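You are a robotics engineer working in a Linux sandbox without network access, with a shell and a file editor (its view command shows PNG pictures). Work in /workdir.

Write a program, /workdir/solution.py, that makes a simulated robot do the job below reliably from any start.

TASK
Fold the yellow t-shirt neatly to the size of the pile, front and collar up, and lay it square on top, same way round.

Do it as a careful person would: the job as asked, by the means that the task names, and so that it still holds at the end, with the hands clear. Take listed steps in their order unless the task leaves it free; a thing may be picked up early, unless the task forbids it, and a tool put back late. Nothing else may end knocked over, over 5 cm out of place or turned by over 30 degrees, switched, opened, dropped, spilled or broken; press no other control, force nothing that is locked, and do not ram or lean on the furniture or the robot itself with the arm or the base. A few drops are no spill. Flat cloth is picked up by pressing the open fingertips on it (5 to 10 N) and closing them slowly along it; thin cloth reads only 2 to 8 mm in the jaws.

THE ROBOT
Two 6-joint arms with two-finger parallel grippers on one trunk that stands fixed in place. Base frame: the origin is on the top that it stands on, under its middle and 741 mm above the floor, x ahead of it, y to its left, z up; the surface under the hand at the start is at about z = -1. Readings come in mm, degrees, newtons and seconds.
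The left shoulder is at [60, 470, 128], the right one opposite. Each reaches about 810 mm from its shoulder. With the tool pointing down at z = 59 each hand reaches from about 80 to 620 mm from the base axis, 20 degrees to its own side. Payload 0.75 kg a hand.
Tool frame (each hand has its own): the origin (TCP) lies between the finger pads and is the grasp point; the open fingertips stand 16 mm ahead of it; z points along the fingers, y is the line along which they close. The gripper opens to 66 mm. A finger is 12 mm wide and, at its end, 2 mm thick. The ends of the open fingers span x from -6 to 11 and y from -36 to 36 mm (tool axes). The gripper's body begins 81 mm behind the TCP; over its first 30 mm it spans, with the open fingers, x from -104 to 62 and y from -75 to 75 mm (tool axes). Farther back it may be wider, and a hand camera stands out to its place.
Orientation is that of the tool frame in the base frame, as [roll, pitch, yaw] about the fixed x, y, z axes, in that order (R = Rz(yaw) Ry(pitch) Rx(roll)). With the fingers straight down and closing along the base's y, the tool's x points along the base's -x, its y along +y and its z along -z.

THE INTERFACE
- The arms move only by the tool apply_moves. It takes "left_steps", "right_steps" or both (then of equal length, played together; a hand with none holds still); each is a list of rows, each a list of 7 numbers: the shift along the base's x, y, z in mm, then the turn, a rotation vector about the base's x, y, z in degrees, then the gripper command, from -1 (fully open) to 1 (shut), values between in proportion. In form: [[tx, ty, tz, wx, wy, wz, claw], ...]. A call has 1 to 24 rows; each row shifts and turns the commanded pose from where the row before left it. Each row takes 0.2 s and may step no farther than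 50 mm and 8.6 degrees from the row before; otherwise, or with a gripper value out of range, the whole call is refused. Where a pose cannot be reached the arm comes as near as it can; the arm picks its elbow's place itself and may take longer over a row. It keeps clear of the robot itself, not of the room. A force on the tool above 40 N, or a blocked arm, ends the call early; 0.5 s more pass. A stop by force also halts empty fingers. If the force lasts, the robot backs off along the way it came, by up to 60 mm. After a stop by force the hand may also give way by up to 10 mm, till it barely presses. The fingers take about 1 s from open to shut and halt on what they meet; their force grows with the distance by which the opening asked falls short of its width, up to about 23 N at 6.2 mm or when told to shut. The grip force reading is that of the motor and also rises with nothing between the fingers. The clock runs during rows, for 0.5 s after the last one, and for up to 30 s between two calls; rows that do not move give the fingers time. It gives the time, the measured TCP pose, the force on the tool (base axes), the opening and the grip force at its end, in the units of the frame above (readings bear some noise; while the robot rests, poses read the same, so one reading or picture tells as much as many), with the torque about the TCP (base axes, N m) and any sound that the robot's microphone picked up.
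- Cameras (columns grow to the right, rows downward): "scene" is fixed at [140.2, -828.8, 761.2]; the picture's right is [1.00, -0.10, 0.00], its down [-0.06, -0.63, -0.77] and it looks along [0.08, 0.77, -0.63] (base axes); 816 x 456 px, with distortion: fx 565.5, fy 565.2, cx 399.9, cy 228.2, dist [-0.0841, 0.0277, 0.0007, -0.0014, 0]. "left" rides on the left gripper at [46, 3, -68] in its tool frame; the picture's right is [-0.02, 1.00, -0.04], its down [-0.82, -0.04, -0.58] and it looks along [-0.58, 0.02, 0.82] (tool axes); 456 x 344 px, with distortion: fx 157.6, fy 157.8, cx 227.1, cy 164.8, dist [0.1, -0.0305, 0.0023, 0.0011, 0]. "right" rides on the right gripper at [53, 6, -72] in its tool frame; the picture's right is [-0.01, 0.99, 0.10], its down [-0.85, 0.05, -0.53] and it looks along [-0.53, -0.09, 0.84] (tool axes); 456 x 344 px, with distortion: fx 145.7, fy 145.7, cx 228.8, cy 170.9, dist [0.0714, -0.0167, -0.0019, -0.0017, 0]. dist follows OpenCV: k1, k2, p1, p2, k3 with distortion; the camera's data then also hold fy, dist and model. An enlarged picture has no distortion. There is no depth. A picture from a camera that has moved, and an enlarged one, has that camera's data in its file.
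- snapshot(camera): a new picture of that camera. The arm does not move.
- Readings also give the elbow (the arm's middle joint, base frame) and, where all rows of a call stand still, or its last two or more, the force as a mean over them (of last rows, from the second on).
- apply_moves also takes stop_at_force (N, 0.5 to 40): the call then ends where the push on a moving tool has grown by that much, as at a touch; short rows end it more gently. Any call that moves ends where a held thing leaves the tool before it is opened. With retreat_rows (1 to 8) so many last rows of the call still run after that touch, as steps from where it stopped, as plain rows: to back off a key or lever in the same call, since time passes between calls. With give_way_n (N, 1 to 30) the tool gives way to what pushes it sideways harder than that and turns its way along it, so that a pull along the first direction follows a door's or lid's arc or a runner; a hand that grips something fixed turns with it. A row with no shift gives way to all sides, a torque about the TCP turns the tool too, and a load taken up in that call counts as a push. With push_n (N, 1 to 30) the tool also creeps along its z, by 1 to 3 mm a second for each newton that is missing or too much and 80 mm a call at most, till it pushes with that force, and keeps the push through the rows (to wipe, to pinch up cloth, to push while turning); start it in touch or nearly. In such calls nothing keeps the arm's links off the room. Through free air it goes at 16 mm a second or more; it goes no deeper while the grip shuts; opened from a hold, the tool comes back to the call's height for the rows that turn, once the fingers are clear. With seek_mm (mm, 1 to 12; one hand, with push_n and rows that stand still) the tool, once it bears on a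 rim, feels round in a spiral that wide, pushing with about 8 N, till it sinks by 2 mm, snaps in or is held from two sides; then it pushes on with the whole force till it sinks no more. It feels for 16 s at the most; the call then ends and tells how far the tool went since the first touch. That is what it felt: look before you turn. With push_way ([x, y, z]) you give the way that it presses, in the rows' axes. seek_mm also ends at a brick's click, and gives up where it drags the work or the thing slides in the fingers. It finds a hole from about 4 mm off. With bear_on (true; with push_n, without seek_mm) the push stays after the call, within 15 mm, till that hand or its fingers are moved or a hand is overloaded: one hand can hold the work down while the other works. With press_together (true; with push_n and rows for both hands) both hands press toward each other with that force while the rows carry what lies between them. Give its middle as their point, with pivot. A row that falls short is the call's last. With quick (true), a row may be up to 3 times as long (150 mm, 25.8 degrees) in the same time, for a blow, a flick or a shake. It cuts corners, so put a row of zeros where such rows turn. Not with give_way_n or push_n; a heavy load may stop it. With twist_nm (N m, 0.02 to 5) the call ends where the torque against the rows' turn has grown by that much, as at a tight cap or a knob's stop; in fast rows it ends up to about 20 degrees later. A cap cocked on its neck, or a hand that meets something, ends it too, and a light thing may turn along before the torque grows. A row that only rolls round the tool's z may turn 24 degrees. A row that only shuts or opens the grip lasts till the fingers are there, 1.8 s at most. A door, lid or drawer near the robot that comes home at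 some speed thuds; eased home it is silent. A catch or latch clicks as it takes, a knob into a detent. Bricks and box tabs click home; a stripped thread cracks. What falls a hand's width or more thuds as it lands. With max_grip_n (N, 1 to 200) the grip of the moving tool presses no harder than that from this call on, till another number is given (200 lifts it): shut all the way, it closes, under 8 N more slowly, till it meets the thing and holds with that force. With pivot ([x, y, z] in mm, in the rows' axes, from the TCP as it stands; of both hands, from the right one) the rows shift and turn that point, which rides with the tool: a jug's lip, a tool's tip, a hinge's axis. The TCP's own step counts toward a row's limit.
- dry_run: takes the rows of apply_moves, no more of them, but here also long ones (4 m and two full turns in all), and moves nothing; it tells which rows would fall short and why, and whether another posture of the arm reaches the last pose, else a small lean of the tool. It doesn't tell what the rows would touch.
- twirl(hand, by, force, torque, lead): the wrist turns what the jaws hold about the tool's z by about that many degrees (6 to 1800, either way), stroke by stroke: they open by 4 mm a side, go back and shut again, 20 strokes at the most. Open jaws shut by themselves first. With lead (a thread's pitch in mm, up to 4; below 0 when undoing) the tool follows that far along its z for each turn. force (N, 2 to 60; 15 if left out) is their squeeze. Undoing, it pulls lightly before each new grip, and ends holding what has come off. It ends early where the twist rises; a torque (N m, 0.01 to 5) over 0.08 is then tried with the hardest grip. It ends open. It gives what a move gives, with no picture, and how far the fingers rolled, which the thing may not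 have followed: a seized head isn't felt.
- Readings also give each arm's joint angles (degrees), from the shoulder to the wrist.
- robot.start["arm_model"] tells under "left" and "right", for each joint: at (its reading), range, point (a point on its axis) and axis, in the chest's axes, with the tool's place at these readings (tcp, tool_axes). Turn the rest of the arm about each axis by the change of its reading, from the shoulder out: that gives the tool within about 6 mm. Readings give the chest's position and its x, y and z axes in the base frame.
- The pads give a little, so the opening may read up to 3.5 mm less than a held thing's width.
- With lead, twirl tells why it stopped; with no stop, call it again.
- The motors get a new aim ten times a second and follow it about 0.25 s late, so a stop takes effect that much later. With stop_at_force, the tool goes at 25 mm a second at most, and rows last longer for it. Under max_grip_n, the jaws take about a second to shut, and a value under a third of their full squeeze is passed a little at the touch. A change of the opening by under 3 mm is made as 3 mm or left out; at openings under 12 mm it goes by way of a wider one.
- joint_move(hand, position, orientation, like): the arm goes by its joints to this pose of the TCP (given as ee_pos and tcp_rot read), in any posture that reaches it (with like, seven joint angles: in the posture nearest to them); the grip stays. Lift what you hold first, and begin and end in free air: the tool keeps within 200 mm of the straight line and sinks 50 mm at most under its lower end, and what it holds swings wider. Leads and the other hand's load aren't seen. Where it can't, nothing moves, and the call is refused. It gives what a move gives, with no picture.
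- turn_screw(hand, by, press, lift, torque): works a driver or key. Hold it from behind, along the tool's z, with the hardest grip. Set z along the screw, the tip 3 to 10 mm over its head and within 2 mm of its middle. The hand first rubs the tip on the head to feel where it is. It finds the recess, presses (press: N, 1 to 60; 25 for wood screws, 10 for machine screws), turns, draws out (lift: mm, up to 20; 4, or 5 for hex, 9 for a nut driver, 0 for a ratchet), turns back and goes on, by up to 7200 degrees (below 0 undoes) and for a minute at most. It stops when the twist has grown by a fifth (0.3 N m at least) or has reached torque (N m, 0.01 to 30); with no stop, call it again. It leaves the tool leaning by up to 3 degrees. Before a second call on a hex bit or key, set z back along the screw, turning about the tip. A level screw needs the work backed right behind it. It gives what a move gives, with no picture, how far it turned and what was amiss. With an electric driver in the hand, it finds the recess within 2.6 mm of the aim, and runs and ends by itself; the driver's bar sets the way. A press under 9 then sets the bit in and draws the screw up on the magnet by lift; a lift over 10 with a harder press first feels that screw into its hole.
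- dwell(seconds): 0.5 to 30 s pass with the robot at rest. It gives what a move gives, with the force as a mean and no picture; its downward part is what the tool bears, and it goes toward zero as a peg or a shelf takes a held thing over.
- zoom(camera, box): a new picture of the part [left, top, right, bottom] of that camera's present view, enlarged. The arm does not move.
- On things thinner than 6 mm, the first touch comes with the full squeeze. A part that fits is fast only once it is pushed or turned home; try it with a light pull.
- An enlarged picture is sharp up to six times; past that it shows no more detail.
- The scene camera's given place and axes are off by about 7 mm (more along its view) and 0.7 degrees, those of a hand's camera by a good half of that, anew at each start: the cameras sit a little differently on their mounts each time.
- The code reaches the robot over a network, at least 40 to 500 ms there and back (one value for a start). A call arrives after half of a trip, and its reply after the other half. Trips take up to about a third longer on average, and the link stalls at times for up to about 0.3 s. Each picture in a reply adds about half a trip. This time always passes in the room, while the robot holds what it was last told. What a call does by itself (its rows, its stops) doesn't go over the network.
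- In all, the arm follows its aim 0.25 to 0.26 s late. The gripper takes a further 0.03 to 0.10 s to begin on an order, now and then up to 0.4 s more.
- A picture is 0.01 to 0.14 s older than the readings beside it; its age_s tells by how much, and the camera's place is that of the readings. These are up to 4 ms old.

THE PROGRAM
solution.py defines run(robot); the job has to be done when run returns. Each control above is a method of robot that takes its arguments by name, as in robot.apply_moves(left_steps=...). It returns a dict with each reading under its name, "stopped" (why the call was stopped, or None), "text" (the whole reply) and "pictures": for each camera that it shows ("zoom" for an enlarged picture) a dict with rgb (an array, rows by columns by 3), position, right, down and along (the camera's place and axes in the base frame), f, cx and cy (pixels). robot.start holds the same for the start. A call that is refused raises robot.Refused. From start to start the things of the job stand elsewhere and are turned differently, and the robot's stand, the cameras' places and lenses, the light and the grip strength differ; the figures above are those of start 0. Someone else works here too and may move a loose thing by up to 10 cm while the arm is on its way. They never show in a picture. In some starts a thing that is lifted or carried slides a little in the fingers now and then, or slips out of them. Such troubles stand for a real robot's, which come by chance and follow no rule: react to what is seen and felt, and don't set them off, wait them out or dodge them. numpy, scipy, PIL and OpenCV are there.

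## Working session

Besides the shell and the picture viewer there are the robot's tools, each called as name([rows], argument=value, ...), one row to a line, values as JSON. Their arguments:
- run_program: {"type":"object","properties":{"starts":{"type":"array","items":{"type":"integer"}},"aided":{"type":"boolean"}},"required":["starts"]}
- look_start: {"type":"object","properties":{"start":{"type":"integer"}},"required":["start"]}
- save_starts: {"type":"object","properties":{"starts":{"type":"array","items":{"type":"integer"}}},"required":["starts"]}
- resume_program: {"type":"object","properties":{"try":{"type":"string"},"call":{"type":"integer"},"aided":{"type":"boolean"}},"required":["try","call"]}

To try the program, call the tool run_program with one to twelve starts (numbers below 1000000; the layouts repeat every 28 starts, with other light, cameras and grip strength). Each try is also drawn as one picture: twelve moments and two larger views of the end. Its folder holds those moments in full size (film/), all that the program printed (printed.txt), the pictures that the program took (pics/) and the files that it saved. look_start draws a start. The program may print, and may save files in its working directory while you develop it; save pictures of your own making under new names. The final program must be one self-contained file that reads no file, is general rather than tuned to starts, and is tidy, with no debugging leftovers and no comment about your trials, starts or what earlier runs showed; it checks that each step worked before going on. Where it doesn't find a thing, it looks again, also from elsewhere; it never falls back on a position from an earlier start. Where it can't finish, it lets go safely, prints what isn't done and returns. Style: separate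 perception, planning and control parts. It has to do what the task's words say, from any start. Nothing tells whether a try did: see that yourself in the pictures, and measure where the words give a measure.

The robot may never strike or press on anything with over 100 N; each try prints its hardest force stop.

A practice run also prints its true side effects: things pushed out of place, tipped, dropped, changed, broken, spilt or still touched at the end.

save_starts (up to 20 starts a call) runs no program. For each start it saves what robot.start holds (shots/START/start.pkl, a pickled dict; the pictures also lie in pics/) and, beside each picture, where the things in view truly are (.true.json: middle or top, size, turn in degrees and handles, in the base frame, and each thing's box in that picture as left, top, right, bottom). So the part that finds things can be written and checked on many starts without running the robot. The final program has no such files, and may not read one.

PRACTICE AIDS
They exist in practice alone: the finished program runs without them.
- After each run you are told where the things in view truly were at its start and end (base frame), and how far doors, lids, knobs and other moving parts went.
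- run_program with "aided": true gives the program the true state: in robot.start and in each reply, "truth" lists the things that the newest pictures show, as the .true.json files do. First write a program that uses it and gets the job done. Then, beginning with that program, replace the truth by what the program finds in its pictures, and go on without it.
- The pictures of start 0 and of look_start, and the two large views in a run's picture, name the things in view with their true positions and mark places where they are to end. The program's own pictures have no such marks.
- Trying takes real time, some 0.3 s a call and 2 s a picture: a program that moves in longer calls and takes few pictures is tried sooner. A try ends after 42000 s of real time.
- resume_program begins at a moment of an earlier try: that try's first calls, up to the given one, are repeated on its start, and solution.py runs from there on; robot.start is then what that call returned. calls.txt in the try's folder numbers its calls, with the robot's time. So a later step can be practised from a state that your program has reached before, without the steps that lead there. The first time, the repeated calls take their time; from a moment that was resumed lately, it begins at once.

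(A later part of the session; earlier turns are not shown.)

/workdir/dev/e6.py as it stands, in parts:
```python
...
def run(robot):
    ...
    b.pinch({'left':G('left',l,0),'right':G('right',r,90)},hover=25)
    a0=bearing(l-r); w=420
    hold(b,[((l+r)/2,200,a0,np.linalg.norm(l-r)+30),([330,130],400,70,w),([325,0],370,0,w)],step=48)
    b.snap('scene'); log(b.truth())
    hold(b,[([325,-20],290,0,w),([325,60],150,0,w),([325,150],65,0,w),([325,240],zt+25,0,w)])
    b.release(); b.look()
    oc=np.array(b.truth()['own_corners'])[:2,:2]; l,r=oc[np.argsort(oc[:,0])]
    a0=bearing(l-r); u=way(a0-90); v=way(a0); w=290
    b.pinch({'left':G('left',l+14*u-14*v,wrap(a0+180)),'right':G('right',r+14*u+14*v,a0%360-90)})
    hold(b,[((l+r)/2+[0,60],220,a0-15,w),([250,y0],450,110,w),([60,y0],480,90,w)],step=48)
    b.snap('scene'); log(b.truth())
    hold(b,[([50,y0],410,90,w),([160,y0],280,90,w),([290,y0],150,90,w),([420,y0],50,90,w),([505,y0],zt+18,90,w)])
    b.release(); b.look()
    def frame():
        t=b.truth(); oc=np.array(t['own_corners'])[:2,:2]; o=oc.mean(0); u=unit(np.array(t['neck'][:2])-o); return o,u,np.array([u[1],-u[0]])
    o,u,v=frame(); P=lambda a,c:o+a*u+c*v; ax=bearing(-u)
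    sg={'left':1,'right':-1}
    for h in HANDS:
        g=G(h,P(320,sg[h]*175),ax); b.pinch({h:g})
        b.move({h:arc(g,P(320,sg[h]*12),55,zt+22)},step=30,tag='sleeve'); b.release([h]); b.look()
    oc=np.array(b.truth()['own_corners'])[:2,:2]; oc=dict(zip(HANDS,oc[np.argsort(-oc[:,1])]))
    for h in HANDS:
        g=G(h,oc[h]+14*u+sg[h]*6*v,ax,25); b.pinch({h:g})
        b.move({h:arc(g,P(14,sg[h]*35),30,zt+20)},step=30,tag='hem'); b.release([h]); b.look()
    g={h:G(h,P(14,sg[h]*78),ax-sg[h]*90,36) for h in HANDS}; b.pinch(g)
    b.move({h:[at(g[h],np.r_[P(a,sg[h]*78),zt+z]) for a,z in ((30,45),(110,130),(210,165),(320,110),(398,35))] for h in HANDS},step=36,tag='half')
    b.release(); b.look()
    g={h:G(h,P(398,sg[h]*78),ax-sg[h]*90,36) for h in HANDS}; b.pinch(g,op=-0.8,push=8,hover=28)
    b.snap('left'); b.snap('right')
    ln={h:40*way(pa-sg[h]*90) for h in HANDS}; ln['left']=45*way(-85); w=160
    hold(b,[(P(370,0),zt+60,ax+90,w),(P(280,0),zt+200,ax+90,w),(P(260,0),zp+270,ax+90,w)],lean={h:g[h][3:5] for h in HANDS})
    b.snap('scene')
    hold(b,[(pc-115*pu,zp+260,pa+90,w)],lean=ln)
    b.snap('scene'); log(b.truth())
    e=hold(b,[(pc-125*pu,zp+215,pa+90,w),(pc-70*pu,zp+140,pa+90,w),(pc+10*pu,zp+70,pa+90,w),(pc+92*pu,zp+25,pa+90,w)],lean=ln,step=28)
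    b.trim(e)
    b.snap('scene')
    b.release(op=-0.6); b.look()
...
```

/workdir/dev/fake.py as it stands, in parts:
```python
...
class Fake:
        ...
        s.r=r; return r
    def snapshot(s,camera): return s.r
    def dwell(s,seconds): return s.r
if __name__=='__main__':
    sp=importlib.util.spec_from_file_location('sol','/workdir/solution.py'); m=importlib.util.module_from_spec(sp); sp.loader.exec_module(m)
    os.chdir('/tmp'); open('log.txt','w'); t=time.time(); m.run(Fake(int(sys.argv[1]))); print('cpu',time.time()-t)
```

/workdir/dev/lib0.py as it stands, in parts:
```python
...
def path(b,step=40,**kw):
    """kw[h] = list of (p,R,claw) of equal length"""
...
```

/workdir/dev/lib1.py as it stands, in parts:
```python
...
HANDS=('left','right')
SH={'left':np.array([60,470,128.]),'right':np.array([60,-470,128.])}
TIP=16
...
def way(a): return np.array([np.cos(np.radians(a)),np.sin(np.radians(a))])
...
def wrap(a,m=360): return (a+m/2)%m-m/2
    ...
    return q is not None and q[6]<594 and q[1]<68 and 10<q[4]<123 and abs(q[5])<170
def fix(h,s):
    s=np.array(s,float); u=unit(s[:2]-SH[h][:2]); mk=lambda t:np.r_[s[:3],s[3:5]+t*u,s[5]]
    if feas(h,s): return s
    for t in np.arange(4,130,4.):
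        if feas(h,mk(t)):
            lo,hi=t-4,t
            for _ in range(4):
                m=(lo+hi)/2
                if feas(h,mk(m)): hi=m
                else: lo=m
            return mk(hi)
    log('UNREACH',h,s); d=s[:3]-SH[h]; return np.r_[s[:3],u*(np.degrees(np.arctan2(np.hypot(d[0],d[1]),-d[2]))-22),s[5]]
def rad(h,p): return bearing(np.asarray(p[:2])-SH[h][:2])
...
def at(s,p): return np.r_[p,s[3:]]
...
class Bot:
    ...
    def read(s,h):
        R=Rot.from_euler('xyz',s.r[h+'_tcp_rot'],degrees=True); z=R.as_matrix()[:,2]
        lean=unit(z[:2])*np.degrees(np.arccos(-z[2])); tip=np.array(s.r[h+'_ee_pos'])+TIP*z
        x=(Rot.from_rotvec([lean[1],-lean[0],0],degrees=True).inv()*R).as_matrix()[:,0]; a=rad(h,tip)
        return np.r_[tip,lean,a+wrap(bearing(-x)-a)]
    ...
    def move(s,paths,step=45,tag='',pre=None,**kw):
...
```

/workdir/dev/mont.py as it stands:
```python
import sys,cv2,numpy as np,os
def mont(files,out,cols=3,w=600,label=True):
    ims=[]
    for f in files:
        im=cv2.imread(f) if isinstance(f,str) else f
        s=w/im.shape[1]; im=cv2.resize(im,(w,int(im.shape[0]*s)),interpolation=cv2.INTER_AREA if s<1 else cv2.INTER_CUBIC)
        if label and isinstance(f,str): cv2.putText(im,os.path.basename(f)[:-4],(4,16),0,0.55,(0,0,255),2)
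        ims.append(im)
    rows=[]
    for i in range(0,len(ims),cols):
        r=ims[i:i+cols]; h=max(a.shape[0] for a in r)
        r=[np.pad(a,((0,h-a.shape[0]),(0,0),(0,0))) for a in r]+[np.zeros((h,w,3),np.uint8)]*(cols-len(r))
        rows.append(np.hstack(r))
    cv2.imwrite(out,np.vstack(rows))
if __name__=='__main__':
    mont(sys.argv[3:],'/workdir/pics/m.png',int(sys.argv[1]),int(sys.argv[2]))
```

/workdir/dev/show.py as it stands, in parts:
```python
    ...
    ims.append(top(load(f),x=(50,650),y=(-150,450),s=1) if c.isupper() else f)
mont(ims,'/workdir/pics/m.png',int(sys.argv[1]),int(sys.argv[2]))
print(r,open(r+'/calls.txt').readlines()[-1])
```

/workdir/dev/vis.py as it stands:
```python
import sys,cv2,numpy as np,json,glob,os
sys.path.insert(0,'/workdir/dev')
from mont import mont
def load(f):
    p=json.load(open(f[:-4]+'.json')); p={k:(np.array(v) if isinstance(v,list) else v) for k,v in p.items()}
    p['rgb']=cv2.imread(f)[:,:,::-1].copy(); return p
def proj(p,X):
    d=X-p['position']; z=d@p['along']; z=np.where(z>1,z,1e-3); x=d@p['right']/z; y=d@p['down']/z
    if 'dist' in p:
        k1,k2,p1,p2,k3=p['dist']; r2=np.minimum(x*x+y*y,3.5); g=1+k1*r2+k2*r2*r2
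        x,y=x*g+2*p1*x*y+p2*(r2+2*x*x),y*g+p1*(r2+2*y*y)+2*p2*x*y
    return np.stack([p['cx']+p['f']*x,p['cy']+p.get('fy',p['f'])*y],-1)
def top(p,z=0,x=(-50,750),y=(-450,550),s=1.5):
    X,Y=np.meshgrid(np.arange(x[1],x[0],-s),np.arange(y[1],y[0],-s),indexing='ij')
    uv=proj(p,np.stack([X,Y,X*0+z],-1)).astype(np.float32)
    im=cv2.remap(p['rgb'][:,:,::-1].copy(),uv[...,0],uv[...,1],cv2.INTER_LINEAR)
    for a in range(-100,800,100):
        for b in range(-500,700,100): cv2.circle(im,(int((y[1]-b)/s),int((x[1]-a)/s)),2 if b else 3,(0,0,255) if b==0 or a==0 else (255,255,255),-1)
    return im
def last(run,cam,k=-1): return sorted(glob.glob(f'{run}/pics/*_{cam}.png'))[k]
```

```bash
cd /workdir; python3 - <<'EOF'
s=open('dev/lib1.py').read()
i=s.index('def ik('); j=s.index('def fix(')
s=s[:i]+'''import math
def axes(s):
    t=math.hypot(s[3],s[4]); l=math.atan2(s[4],s[3]); t=math.radians(t); r=math.radians(s[5])-l
    ct,st,cl,sl,cr,sr=math.cos(t),math.sin(t),math.cos(l),math.sin(l),math.cos(r),math.sin(r)
    return (-(cr*ct*cl-sr*sl),-(cr*ct*sl+sr*cl),-cr*st),(st*cl,st*sl,-ct)
def ik(h,s):
    x,z=axes(s); S=SH[h]; w=[s[i]-(200+TIP)*z[i]-S[i] for i in range(3)]
    r=math.hypot(w[0],w[1]); d=math.hypot(r,w[2])
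    if not 100<d<605.8 or r<60: return None
    a=math.atan2(r,w[2])-math.acos((305.9**2+d*d-300**2)/(2*305.9*d))
    b=math.atan2(r-305.9*math.sin(a),w[2]-305.9*math.cos(a))
    c,sn,cb,sb=w[0]/r,w[1]/r,math.cos(b),math.sin(b)
    f=(sb*c,sb*sn,cb); fx=(cb*c,cb*sn,-sb); fy=(-sn,c,0); dot=lambda p,q:p[0]*q[0]+p[1]*q[1]+p[2]*q[2]
    y=(z[1]*x[2]-z[2]*x[1],z[2]*x[0]-z[0]*x[2],z[0]*x[1]-z[1]*x[0])
    D=math.degrees; j2=D(a)-11.23
    return (D(math.atan2(sn,c)),j2,D(b)-j2,D(math.atan2(dot(z,fy),dot(z,fx))),D(math.acos(dot(z,f))),D(math.atan2(dot(f,y),-dot(f,x))),d)
def feas(h,s):
    q=ik(h,s)
    return q is not None and q[6]<594 and q[1]<68 and 10<q[4]<123 and abs(q[5])<170 and abs(q[3])<110
'''+s[j:]
s=s.replace('''up=40):
''','''up=40):
    yaw=rad(h,p)+wrap(yaw-rad(h,p))
''')
open('dev/lib1.py','w').write(s)
s=open('dev/e6.py').read()
s=s.replace("a0%360-90)","a0)")
open('dev/e6.py','w').write(s)
s=open('dev/fake.py').read()
s=s.replace("def snapshot(s,camera): return s.r",'''n=0
    def snapshot(s,camera):
        s.n+=camera=='left'; t=[t for t in s.r['truth'] if t['name']=='yellow t-shirt'][0]
        if s.n==2: t['own_corners']=[[0,0,0],[0,0,0],[300,240,0],[0,0,0]]
        if s.n==3: t['own_corners']=[[170,-30,0],[490,-30,0],[300,240,0],[0,0,0]]
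        if s.n==4: t['own_corners']=[[515,-10,0],[515,310,0],[300,240,0],[0,0,0]]; t['neck']=[100,150,0]
        return s.r''')
open('dev/fake.py','w').write(s)
EOF
cat dev/lib1.py dev/e6.py > solution.py
for i in 0 1 7 8 14 22; do python3 dev/fake.py $i; grep -E "UNRE|NOLEV" /tmp/log.txt | sed -n '1~4p' | head -4;  done; tail -1 /tmp/log.txt | cut -c1-200
```

```text
cpu 0.25365209579467773
UNREACH right [117.  72.  33.   0.  44.  90.]
UNREACH right [141.   72.   56.1   4.2  53.5  90. ]
UNREACH right [117.   72.   33.    6.1  57.8  90. ]
UNREACH right [115.7  59.3  57.8   6.3  60.3  90. ]
cpu 0.3027377128601074
UNREACH right [117.  72.  29.   0.  44.  90.]
UNREACH right [141.   72.   52.1   4.2  53.3  90. ]
UNREACH right [117.   72.   29.    6.   57.4  90. ]
UNREACH right [115.7  59.4  53.9   6.3  59.9  90. ]
cpu 0.2935750484466553
UNREACH left [ 66.7 306.7 478.6   0.5 -24.6 -88.2]
UNREACH right [147.   72.   59.8   3.7  52.4  90. ]
UNREACH right [123.   72.   36.8   5.6  56.5  90. ]
UNREACH right [116.1  63.6  47.6   6.2  59.2  90. ]
cpu 0.23691439628601074
UNREACH right [117.  72.  31.   0.  44.  90.]
UNREACH right [141.   72.   54.1   4.2  53.4  90. ]
UNREACH right [117.   72.   31.    6.1  57.6  90. ]
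UNREACH right [115.7  59.4  55.8   6.3  60.1  90. ]
cpu 0.3141441345214844
UNREACH left [ 60.  320.  480.    0.    0.  -89.1]
UNREACH left [137.2 315.2 463.5   5.9 -67.4 -78.1]
UNREACH left [127.9 315.8 465.5   5.2 -75.6 -79.5]
UNREACH left [118.5 316.4 467.5   4.5 -83.8 -80.8]
cpu 0.26110219955444336
UNREACH right [117.  72.  31.   0.  44.  90.]
UNREACH right [141.   72.   54.1   4.2  53.4  90. ]
UNREACH right [117.   72.   31.    6.1  57.6  90. ]
UNREACH right [115.7  59.4  55.8   6.3  60.1  90. ]
[0]  3 t 126.8 r cmd [ 173. -232.  229.   -9.  -18.   65.] err [0. 0. 0.] F [0.3, -0.3, 0.4] op 66.0 0.1
```

```bash
cd /workdir; python3 - <<'EOF'
s=open('dev/e6.py').read()
s=s.replace("ax-sg[h]*90,36)","ax-sg[h]*90+12,22)").replace("ln={h:40*way(pa-sg[h]*90) for h in HANDS}; ln['left']=45*way(-85)","ln={'right':0*pu,'left':35*way(-85)}")
s=s.replace("([60,y0],480,90,w)","([130,y0],480,90,w)").replace("([50,y0],410,90,w),([160,y0],280","([90,y0],400,90,w),([160,y0],270").replace("ax,25)","ax,0)")
open('dev/e6.py','w').write(s)
EOF
cat dev/lib1.py dev/e6.py > solution.py
for i in 0 1 7 8 14 22; do python3 dev/fake.py $i; grep -E "UNRE|NOLEV" /tmp/log.txt | sed -n '1~4p' | head -3;  done; tail -1 /tmp/log.txt | cut -c1-200
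```

```text
cpu 0.2294931411743164
UNREACH right [117.   72.   33.   -1.6  46.   92. ]
UNREACH right [141.   72.   56.1   3.7  54.2  92. ]
UNREACH right [117.   72.   33.    6.1  57.8  92. ]
cpu 0.27811145782470703
UNREACH right [117.   72.   29.   -1.6  46.   92. ]
UNREACH right [141.   72.   52.1   3.7  53.9  92. ]
UNREACH right [117.   72.   29.    6.   57.4  92. ]
cpu 0.25832200050354004
UNREACH right [117.   72.   31.   -1.6  46.   92. ]
UNREACH right [141.   72.   54.1   3.7  54.   92. ]
UNREACH right [117.   72.   31.    6.1  57.6  92. ]
cpu 0.2673189640045166
UNREACH right [117.   72.   31.   -1.6  46.   92. ]
UNREACH right [141.   72.   54.1   3.7  54.   92. ]
UNREACH right [117.   72.   31.    6.1  57.6  92. ]
cpu 0.2401447296142578
UNREACH right [117.   72.   31.   -1.6  46.   92. ]
UNREACH right [141.   72.   54.1   3.7  54.   92. ]
UNREACH right [117.   72.   31.    6.1  57.6  92. ]
cpu 0.23839235305786133
UNREACH right [117.   72.   31.   -1.6  46.   92. ]
UNREACH right [141.   72.   54.1   3.7  54.   92. ]
UNREACH right [117.   72.   31.    6.1  57.6  92. ]
[0]  3 t 120.4 r cmd [ 173. -232.  229.   -9.  -18.   65.] err [-0.  0.  0.] F [0.3, -0.3, 0.4] op 66.0 0.1
```

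```bash
cd /workdir; python3 - <<'EOF'
s=open('dev/lib1.py').read()
s=s.replace("""    for t in np.arange(4,130,4.):
        if feas(h,mk(t)):
            lo,hi=t-4,t""","""    for t in [k*sg for k in range(4,130,4) for sg in (1,-1) if k*sg>-45]:
        if feas(h,mk(t)):
            lo,hi=t-4*np.sign(t),t""")
open('dev/lib1.py','w').write(s)
s=open('dev/e6.py').read()
s=s.replace("b.move({h:[at(g[h],np.r_[P(a,sg[h]*78),zt+z]) for","g2={h:G(h,P(398,sg[h]*78),ax-sg[h]*90+12,22) for h in HANDS}\n    b.move({h:[at(g[h]+(g2[h]-g[h])*a/398,np.r_[P(a,sg[h]*78),zt+z]) for")
open('dev/e6.py','w').write(s)
EOF
cat dev/lib1.py dev/e6.py > solution.py
for i in 0 1 7 8 14 22; do python3 dev/fake.py $i; grep -E "UNRE|NOLEV" /tmp/log.txt | sed -n '1~4p' | head -3;  done; tail -1 /tmp/log.txt | cut -c1-200
```

```text
cpu 0.25578808784484863
cpu 0.2400057315826416
cpu 0.24910902976989746
cpu 0.23968982696533203
cpu 0.2377917766571045
cpu 0.22133111953735352
[0]  3 t 119.8 r cmd [ 173. -232.  229.   -9.  -18.   65.] err [-0.  0.  0.] F [0.3, -0.3, 0.4] op 66.0 0.1
```

run_program(starts=[0,1,2,5,7,8,12,22], aided=true)

```text
start 0: the program ran to its end; ended at 139 s after 107 calls; force stops 4, the hardest at 85 N; side effects: none; picture: runs/011_start0/film.png
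truly, at the start (base frame, mm): yellow t-shirt middle [142.0, 112.0, 24.0], its own corners (two of the hem, then the upper outer ends) [[161.0, 114.0, 0.0], [106.0, 152.0, 0.0], [71.0, 175.0, 4.0], [233.0, 74.0, 0.0]], the middle of its top edge [93.0, 217.0, 0.0], 24% lying open; price sign middle [512.0, -276.0, 50.0], turned -145.0 degrees; picnic flask middle [317.0, -833.0, 85.0], turned -84.0 degrees; paper plates box middle [629.0, -790.0, 159.0], turned -76.0 degrees; folded yellow t-shirt middle [99.0, -229.0, 51.0], turned -104.0 degrees; folded yellow t-shirt middle [107.0, -234.0, 30.0], turned -103.0 degrees; folded yellow t-shirt middle [102.0, -226.0, 9.0], turned -105.0 degrees; picnic beaker middle [223.0, -842.0, 40.0], turned -84.0 degrees
truly, at the end (base frame, mm): yellow t-shirt middle [155.0, 42.0, 17.0], its own corners (two of the hem, then the upper outer ends) [[145.0, -14.0, 10.0], [174.0, 60.0, 0.0], [275.0, -104.0, 0.0], [78.0, 211.0, 0.0]], the middle of its top edge [104.0, -22.0, 15.0], 32% lying open; folded yellow t-shirt middle [99.0, -229.0, 51.0], turned -104.0 degrees; folded yellow t-shirt middle [107.0, -234.0, 30.0], turned -103.0 degrees; folded yellow t-shirt middle [102.0, -226.0, 9.0], turned -105.0 degrees

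start 1: the program ran to its end; ended at 164 s after 108 calls; force stops 0; side effects: kids tee is still touched; picture: runs/011_start1/film.png
truly, at the start (base frame, mm): yellow t-shirt middle [246.0, 58.0, 20.0], its own corners (two of the hem, then the upper outer ends) [[258.0, 44.0, -4.0], [254.0, 110.0, -4.0], [250.0, 152.0, 0.0], [272.0, -38.0, -5.0]], the middle of its top edge [297.0, 161.0, -4.0], 24% lying open; folded yellow t-shirt middle [247.0, -297.0, 46.0], turned -100.0 degrees; folded yellow t-shirt middle [257.0, -304.0, 25.0], turned -99.0 degrees; folded yellow t-shirt middle [251.0, -300.0, 4.0], turned -101.0 degrees; price sign middle [544.0, -377.0, 46.0], turned -97.0 degrees
truly, at the end (base frame, mm): yellow t-shirt middle [238.0, -313.0, 70.0], its own corners (two of the hem, then the upper outer ends) [[326.0, -191.0, 57.0], [329.0, -348.0, 97.0], [161.0, -321.0, 91.0], [186.0, -191.0, 7.0]], the middle of its top edge [170.0, -344.0, 58.0], 37% lying open; folded yellow t-shirt middle [248.0, -297.0, 46.0], turned -100.0 degrees; folded yellow t-shirt middle [257.0, -304.0, 25.0], turned -99.0 degrees; folded yellow t-shirt middle [251.0, -300.0, 4.0], turned -101.0 degrees; price sign middle [544.0, -377.0, 46.0], turned -97.0 degrees

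start 2: the program ran to its end; ended at 182 s after 108 calls; force stops 2, the hardest at 60 N; side effects: kids tee is still touched; picture: runs/011_start2/film.png
truly, at the start (base frame, mm): yellow t-shirt middle [176.0, 89.0, 18.0], its own corners (two of the hem, then the upper outer ends) [[194.0, 85.0, -6.0], [154.0, 138.0, -6.0], [129.0, 172.0, -2.0], [249.0, 23.0, -6.0]], the middle of its top edge [164.0, 204.0, -6.0], 24% lying open; price sign middle [435.0, -389.0, 44.0], turned -61.0 degrees; folded yellow t-shirt middle [157.0, -200.0, 45.0], turned -69.0 degrees; folded yellow t-shirt middle [167.0, -202.0, 24.0], turned -68.0 degrees; paper plates box middle [506.0, -855.0, 153.0], turned -85.0 degrees; folded yellow t-shirt middle [160.0, -197.0, 3.0], turned -71.0 degrees; picnic flask middle [191.0, -849.0, 79.0], turned -93.0 degrees
truly, at the end (base frame, mm): yellow t-shirt middle [107.0, 77.0, 12.0], its own corners (two of the hem, then the upper outer ends) [[78.0, -2.0, 5.0], [114.0, 76.0, -6.0], [249.0, -23.0, 3.0], [30.0, 201.0, -2.0]], the middle of its top edge [58.0, 44.0, 35.0], 28% lying open

start 5: the program ran to its end; ended at 173 s after 108 calls; force stops 2, the hardest at 116 N; side effects: none; picture: runs/011_start5/film.png
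truly, at the start (base frame, mm): yellow t-shirt middle [143.0, 124.0, 20.0], its own corners (two of the hem, then the upper outer ends) [[161.0, 119.0, -5.0], [122.0, 173.0, -5.0], [97.0, 207.0, -1.0], [215.0, 56.0, -5.0]], the middle of its top edge [132.0, 238.0, -4.0], 24% lying open; price sign middle [402.0, -281.0, 46.0], turned -89.0 degrees; folded yellow t-shirt middle [158.0, -221.0, 46.0], turned -82.0 degrees; folded yellow t-shirt middle [170.0, -216.0, 25.0], turned -81.0 degrees; paper plates box middle [503.0, -834.0, 154.0], turned -83.0 degrees; folded yellow t-shirt middle [164.0, -212.0, 4.0], turned -84.0 degrees; picnic flask middle [188.0, -839.0, 80.0], turned -91.0 degrees
truly, at the end (base frame, mm): yellow t-shirt middle [139.0, 76.0, 11.0], its own corners (two of the hem, then the upper outer ends) [[120.0, -9.0, -1.0], [156.0, 18.0, -5.0], [283.0, -40.0, -2.0], [112.0, 234.0, 13.0]], the middle of its top edge [109.0, 33.0, 24.0], 30% lying open; folded yellow t-shirt middle [158.0, -221.0, 46.0], turned -82.0 degrees; folded yellow t-shirt middle [170.0, -216.0, 25.0], turned -81.0 degrees; folded yellow t-shirt middle [164.0, -212.0, 4.0], turned -84.0 degrees; price sign middle [402.0, -281.0, 46.0], turned -89.0 degrees

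start 7: the program ran to its end; ended at 176 s after 109 calls; force stops 0; side effects: none; picture: runs/011_start7/film.png
truly, at the start (base frame, mm): yellow t-shirt middle [204.0, 181.0, 22.0], its own corners (two of the hem, then the upper outer ends) [[223.0, 180.0, -2.0], [173.0, 225.0, -2.0], [141.0, 252.0, 2.0], [289.0, 131.0, -3.0]], the middle of its top edge [169.0, 290.0, -2.0], 24% lying open; price sign middle [485.0, -336.0, 48.0], turned -102.0 degrees; paper plates box middle [516.0, -834.0, 156.0], turned -88.0 degrees; folded yellow t-shirt middle [121.0, -223.0, 48.0], turned -127.0 degrees; folded yellow t-shirt middle [126.0, -226.0, 27.0], turned -125.0 degrees; picnic flask middle [202.0, -809.0, 82.0], turned -96.0 degrees; folded yellow t-shirt middle [124.0, -219.0, 6.0], turned -128.0 degrees
truly, at the end (base frame, mm): yellow t-shirt middle [156.0, -144.0, 58.0], its own corners (two of the hem, then the upper outer ends) [[152.0, 0.0, -2.0], [123.0, -73.0, 13.0], [238.0, -204.0, 61.0], [80.0, -97.0, 4.0]], the middle of its top edge [142.0, -212.0, 91.0], 26% lying open; folded yellow t-shirt middle [121.0, -223.0, 48.0], turned -126.0 degrees; folded yellow t-shirt middle [126.0, -226.0, 27.0], turned -125.0 degrees; folded yellow t-shirt middle [124.0, -219.0, 6.0], turned -128.0 degrees; price sign middle [485.0, -336.0, 48.0], turned -102.0 degrees

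start 8: the program ran to its end; ended at 159 s after 108 calls; force stops 0; side effects: kids tee is still touched; picture: runs/011_start8/film.png
truly, at the start (base frame, mm): yellow t-shirt middle [247.0, 51.0, 22.0], its own corners (two of the hem, then the upper outer ends) [[266.0, 48.0, -2.0], [220.0, 97.0, -2.0], [191.0, 127.0, 2.0], [327.0, -7.0, -2.0]], the middle of its top edge [222.0, 163.0, -2.0], 24% lying open; folded yellow t-shirt middle [295.0, -275.0, 49.0], turned -65.0 degrees; folded yellow t-shirt middle [305.0, -273.0, 27.0], turned -64.0 degrees; folded yellow t-shirt middle [298.0, -269.0, 7.0], turned -67.0 degrees; price sign middle [581.0, -307.0, 48.0], turned -33.0 degrees
truly, at the end (base frame, mm): yellow t-shirt middle [188.0, -123.0, 9.0], its own corners (two of the hem, then the upper outer ends) [[185.0, -208.0, -1.0], [272.0, -150.0, 7.0], [166.0, -329.0, 10.0], [280.0, 90.0, -2.0]], the middle of its top edge [291.0, -159.0, 1.0], 38% lying open; folded yellow t-shirt middle [329.0, -293.0, 49.0], turned -51.0 degrees; folded yellow t-shirt middle [308.0, -273.0, 27.0], turned -64.0 degrees; folded yellow t-shirt middle [299.0, -269.0, 7.0], turned -67.0 degrees; price sign middle [581.0, -307.0, 48.0], turned -33.0 degrees

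start 12: the program ran to its end; ended at 151 s after 107 calls; force stops 0; side effects: none; picture: runs/011_start12/film.png
truly, at the start (base frame, mm): yellow t-shirt middle [101.0, 117.0, 17.0], its own corners (two of the hem, then the upper outer ends) [[116.0, 105.0, -7.0], [101.0, 170.0, -7.0], [91.0, 211.0, -3.0], [142.0, 27.0, -8.0]], the middle of its top edge [135.0, 227.0, -7.0], 24% lying open; price sign middle [529.0, -288.0, 43.0], turned -52.0 degrees; folded yellow t-shirt middle [212.0, -247.0, 44.0], turned -53.0 degrees; folded yellow t-shirt middle [221.0, -246.0, 22.0], turned -52.0 degrees; folded yellow t-shirt middle [213.0, -246.0, 2.0], turned -55.0 degrees; picnic flask middle [310.0, -813.0, 78.0], turned -86.0 degrees; paper plates box middle [623.0, -780.0, 152.0], turned -78.0 degrees
truly, at the end (base frame, mm): yellow t-shirt middle [382.0, 118.0, 6.0], its own corners (two of the hem, then the upper outer ends) [[421.0, 151.0, 9.0], [350.0, 70.0, 13.0], [337.0, -60.0, 0.0], [352.0, 202.0, 31.0]], the middle of its top edge [224.0, 155.0, -7.0], 39% lying open; folded yellow t-shirt middle [212.0, -247.0, 44.0], turned -53.0 degrees; folded yellow t-shirt middle [221.0, -246.0, 22.0], turned -52.0 degrees; folded yellow t-shirt middle [213.0, -246.0, 2.0], turned -55.0 degrees; price sign middle [529.0, -288.0, 43.0], turned -52.0 degrees

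start 22: the program ran to its end; ended at 157 s after 107 calls; force stops 2, the hardest at 52 N; side effects: kids tee is still touched; picture: runs/011_start22/film.png
truly, at the start (base frame, mm): yellow t-shirt middle [149.0, 177.0, 22.0], its own corners (two of the hem, then the upper outer ends) [[166.0, 169.0, -2.0], [137.0, 229.0, -2.0], [118.0, 267.0, 2.0], [208.0, 98.0, -3.0]], the middle of its top edge [158.0, 292.0, -2.0], 24% lying open; price sign middle [514.0, -304.0, 48.0], turned -72.0 degrees; folded yellow t-shirt middle [156.0, -268.0, 48.0], turned -122.0 degrees; folded yellow t-shirt middle [162.0, -271.0, 27.0], turned -121.0 degrees; folded yellow t-shirt middle [159.0, -263.0, 7.0], turned -123.0 degrees; paper plates box middle [567.0, -807.0, 157.0], turned -83.0 degrees; picnic flask middle [252.0, -810.0, 83.0], turned -91.0 degrees; picnic beaker middle [157.0, -808.0, 38.0], turned -91.0 degrees
truly, at the end (base frame, mm): yellow t-shirt middle [84.0, -25.0, 25.0], its own corners (two of the hem, then the upper outer ends) [[69.0, 15.0, -2.0], [219.0, -21.0, -2.0], [128.0, -114.0, 37.0], [-20.0, 55.0, -3.0]], the middle of its top edge [46.0, -40.0, 33.0], 32% lying open; folded yellow t-shirt middle [157.0, -268.0, 48.0], turned -122.0 degrees; folded yellow t-shirt middle [162.0, -271.0, 27.0], turned -121.0 degrees; folded yellow t-shirt middle [159.0, -263.0, 7.0], turned -123.0 degrees; price sign middle [514.0, -304.0, 48.0], turned -72.0 degrees
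```

```bash
cd /workdir; cat > dev/grid.py <<'EOF'
import sys; sys.path.insert(0,'/workdir/dev')
from vis import *
# grid.py run cam idx,idx.. width [x0 x1 y0 y1]
rs=sorted(glob.glob(f'/workdir/runs/{sys.argv[1]}_*'),key=lambda r:int(r.split('start')[1])); ks=[int(k) for k in sys.argv[3].split(',')]; w=int(sys.argv[4])
B=[int(a) for a in sys.argv[5:9]] or [0,620,-160,460]
ims=[]
for r in rs:
    fs=sorted(glob.glob(f'{r}/pics/*_{sys.argv[2]}.png'))
    for k in ks:
        im=top(load(fs[k]),x=B[:2],y=B[2:],s=(B[3]-B[2])/w) if k<len(fs) else np.zeros((10,w,3),np.uint8)
        cv2.putText(im,r.split('start')[1]+':'+str(k),(4,16),0,0.55,(0,255,0),2); ims.append(im)
mont(ims,'/workdir/pics/m.png',len(ks),w)
EOF
python3 dev/grid.py 011 left 2,3,4,5,6,8,9 240; grep -h -A0 '!!' runs/011_*/log.txt | cut -c1-200 | sort | uniq -c | sort -rn | head
```

```text
    231 --
     31    !! None ['stops so far: 4, the hardest at 60 N']
     26    !! None ['stops so far: 3, the hardest at 116 N']
     19    !! None ['stops so far: 3, the hardest at 52 N']
     14    !! None ['stops so far: 5, the hardest at 85 N']
     12    !! None ['stops so far: 4, the hardest at 85 N']
      7    !! None ['stops so far: 4, the hardest at 52 N']
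      1    !! stopped in row 8 (left hand): the force on the tool passed its limit at 85 N (the readings are from after the stop) (hand on the other arm); the commanded pose is now the measured one ['left han
      1    !! stopped in row 8 (left hand): the arm was blocked (arm near the other arm); the commanded pose is now the measured one ['left hand out of reach, approached as far as the arm can: row 8 (row 8: t
      1    !! stopped in row 7 (right hand): the arm was blocked (hand on the other arm); the commanded pose is now the measured one ['stops so far: 3, the hardest at 52 N', 'stopped in row 7 (right hand): th
```

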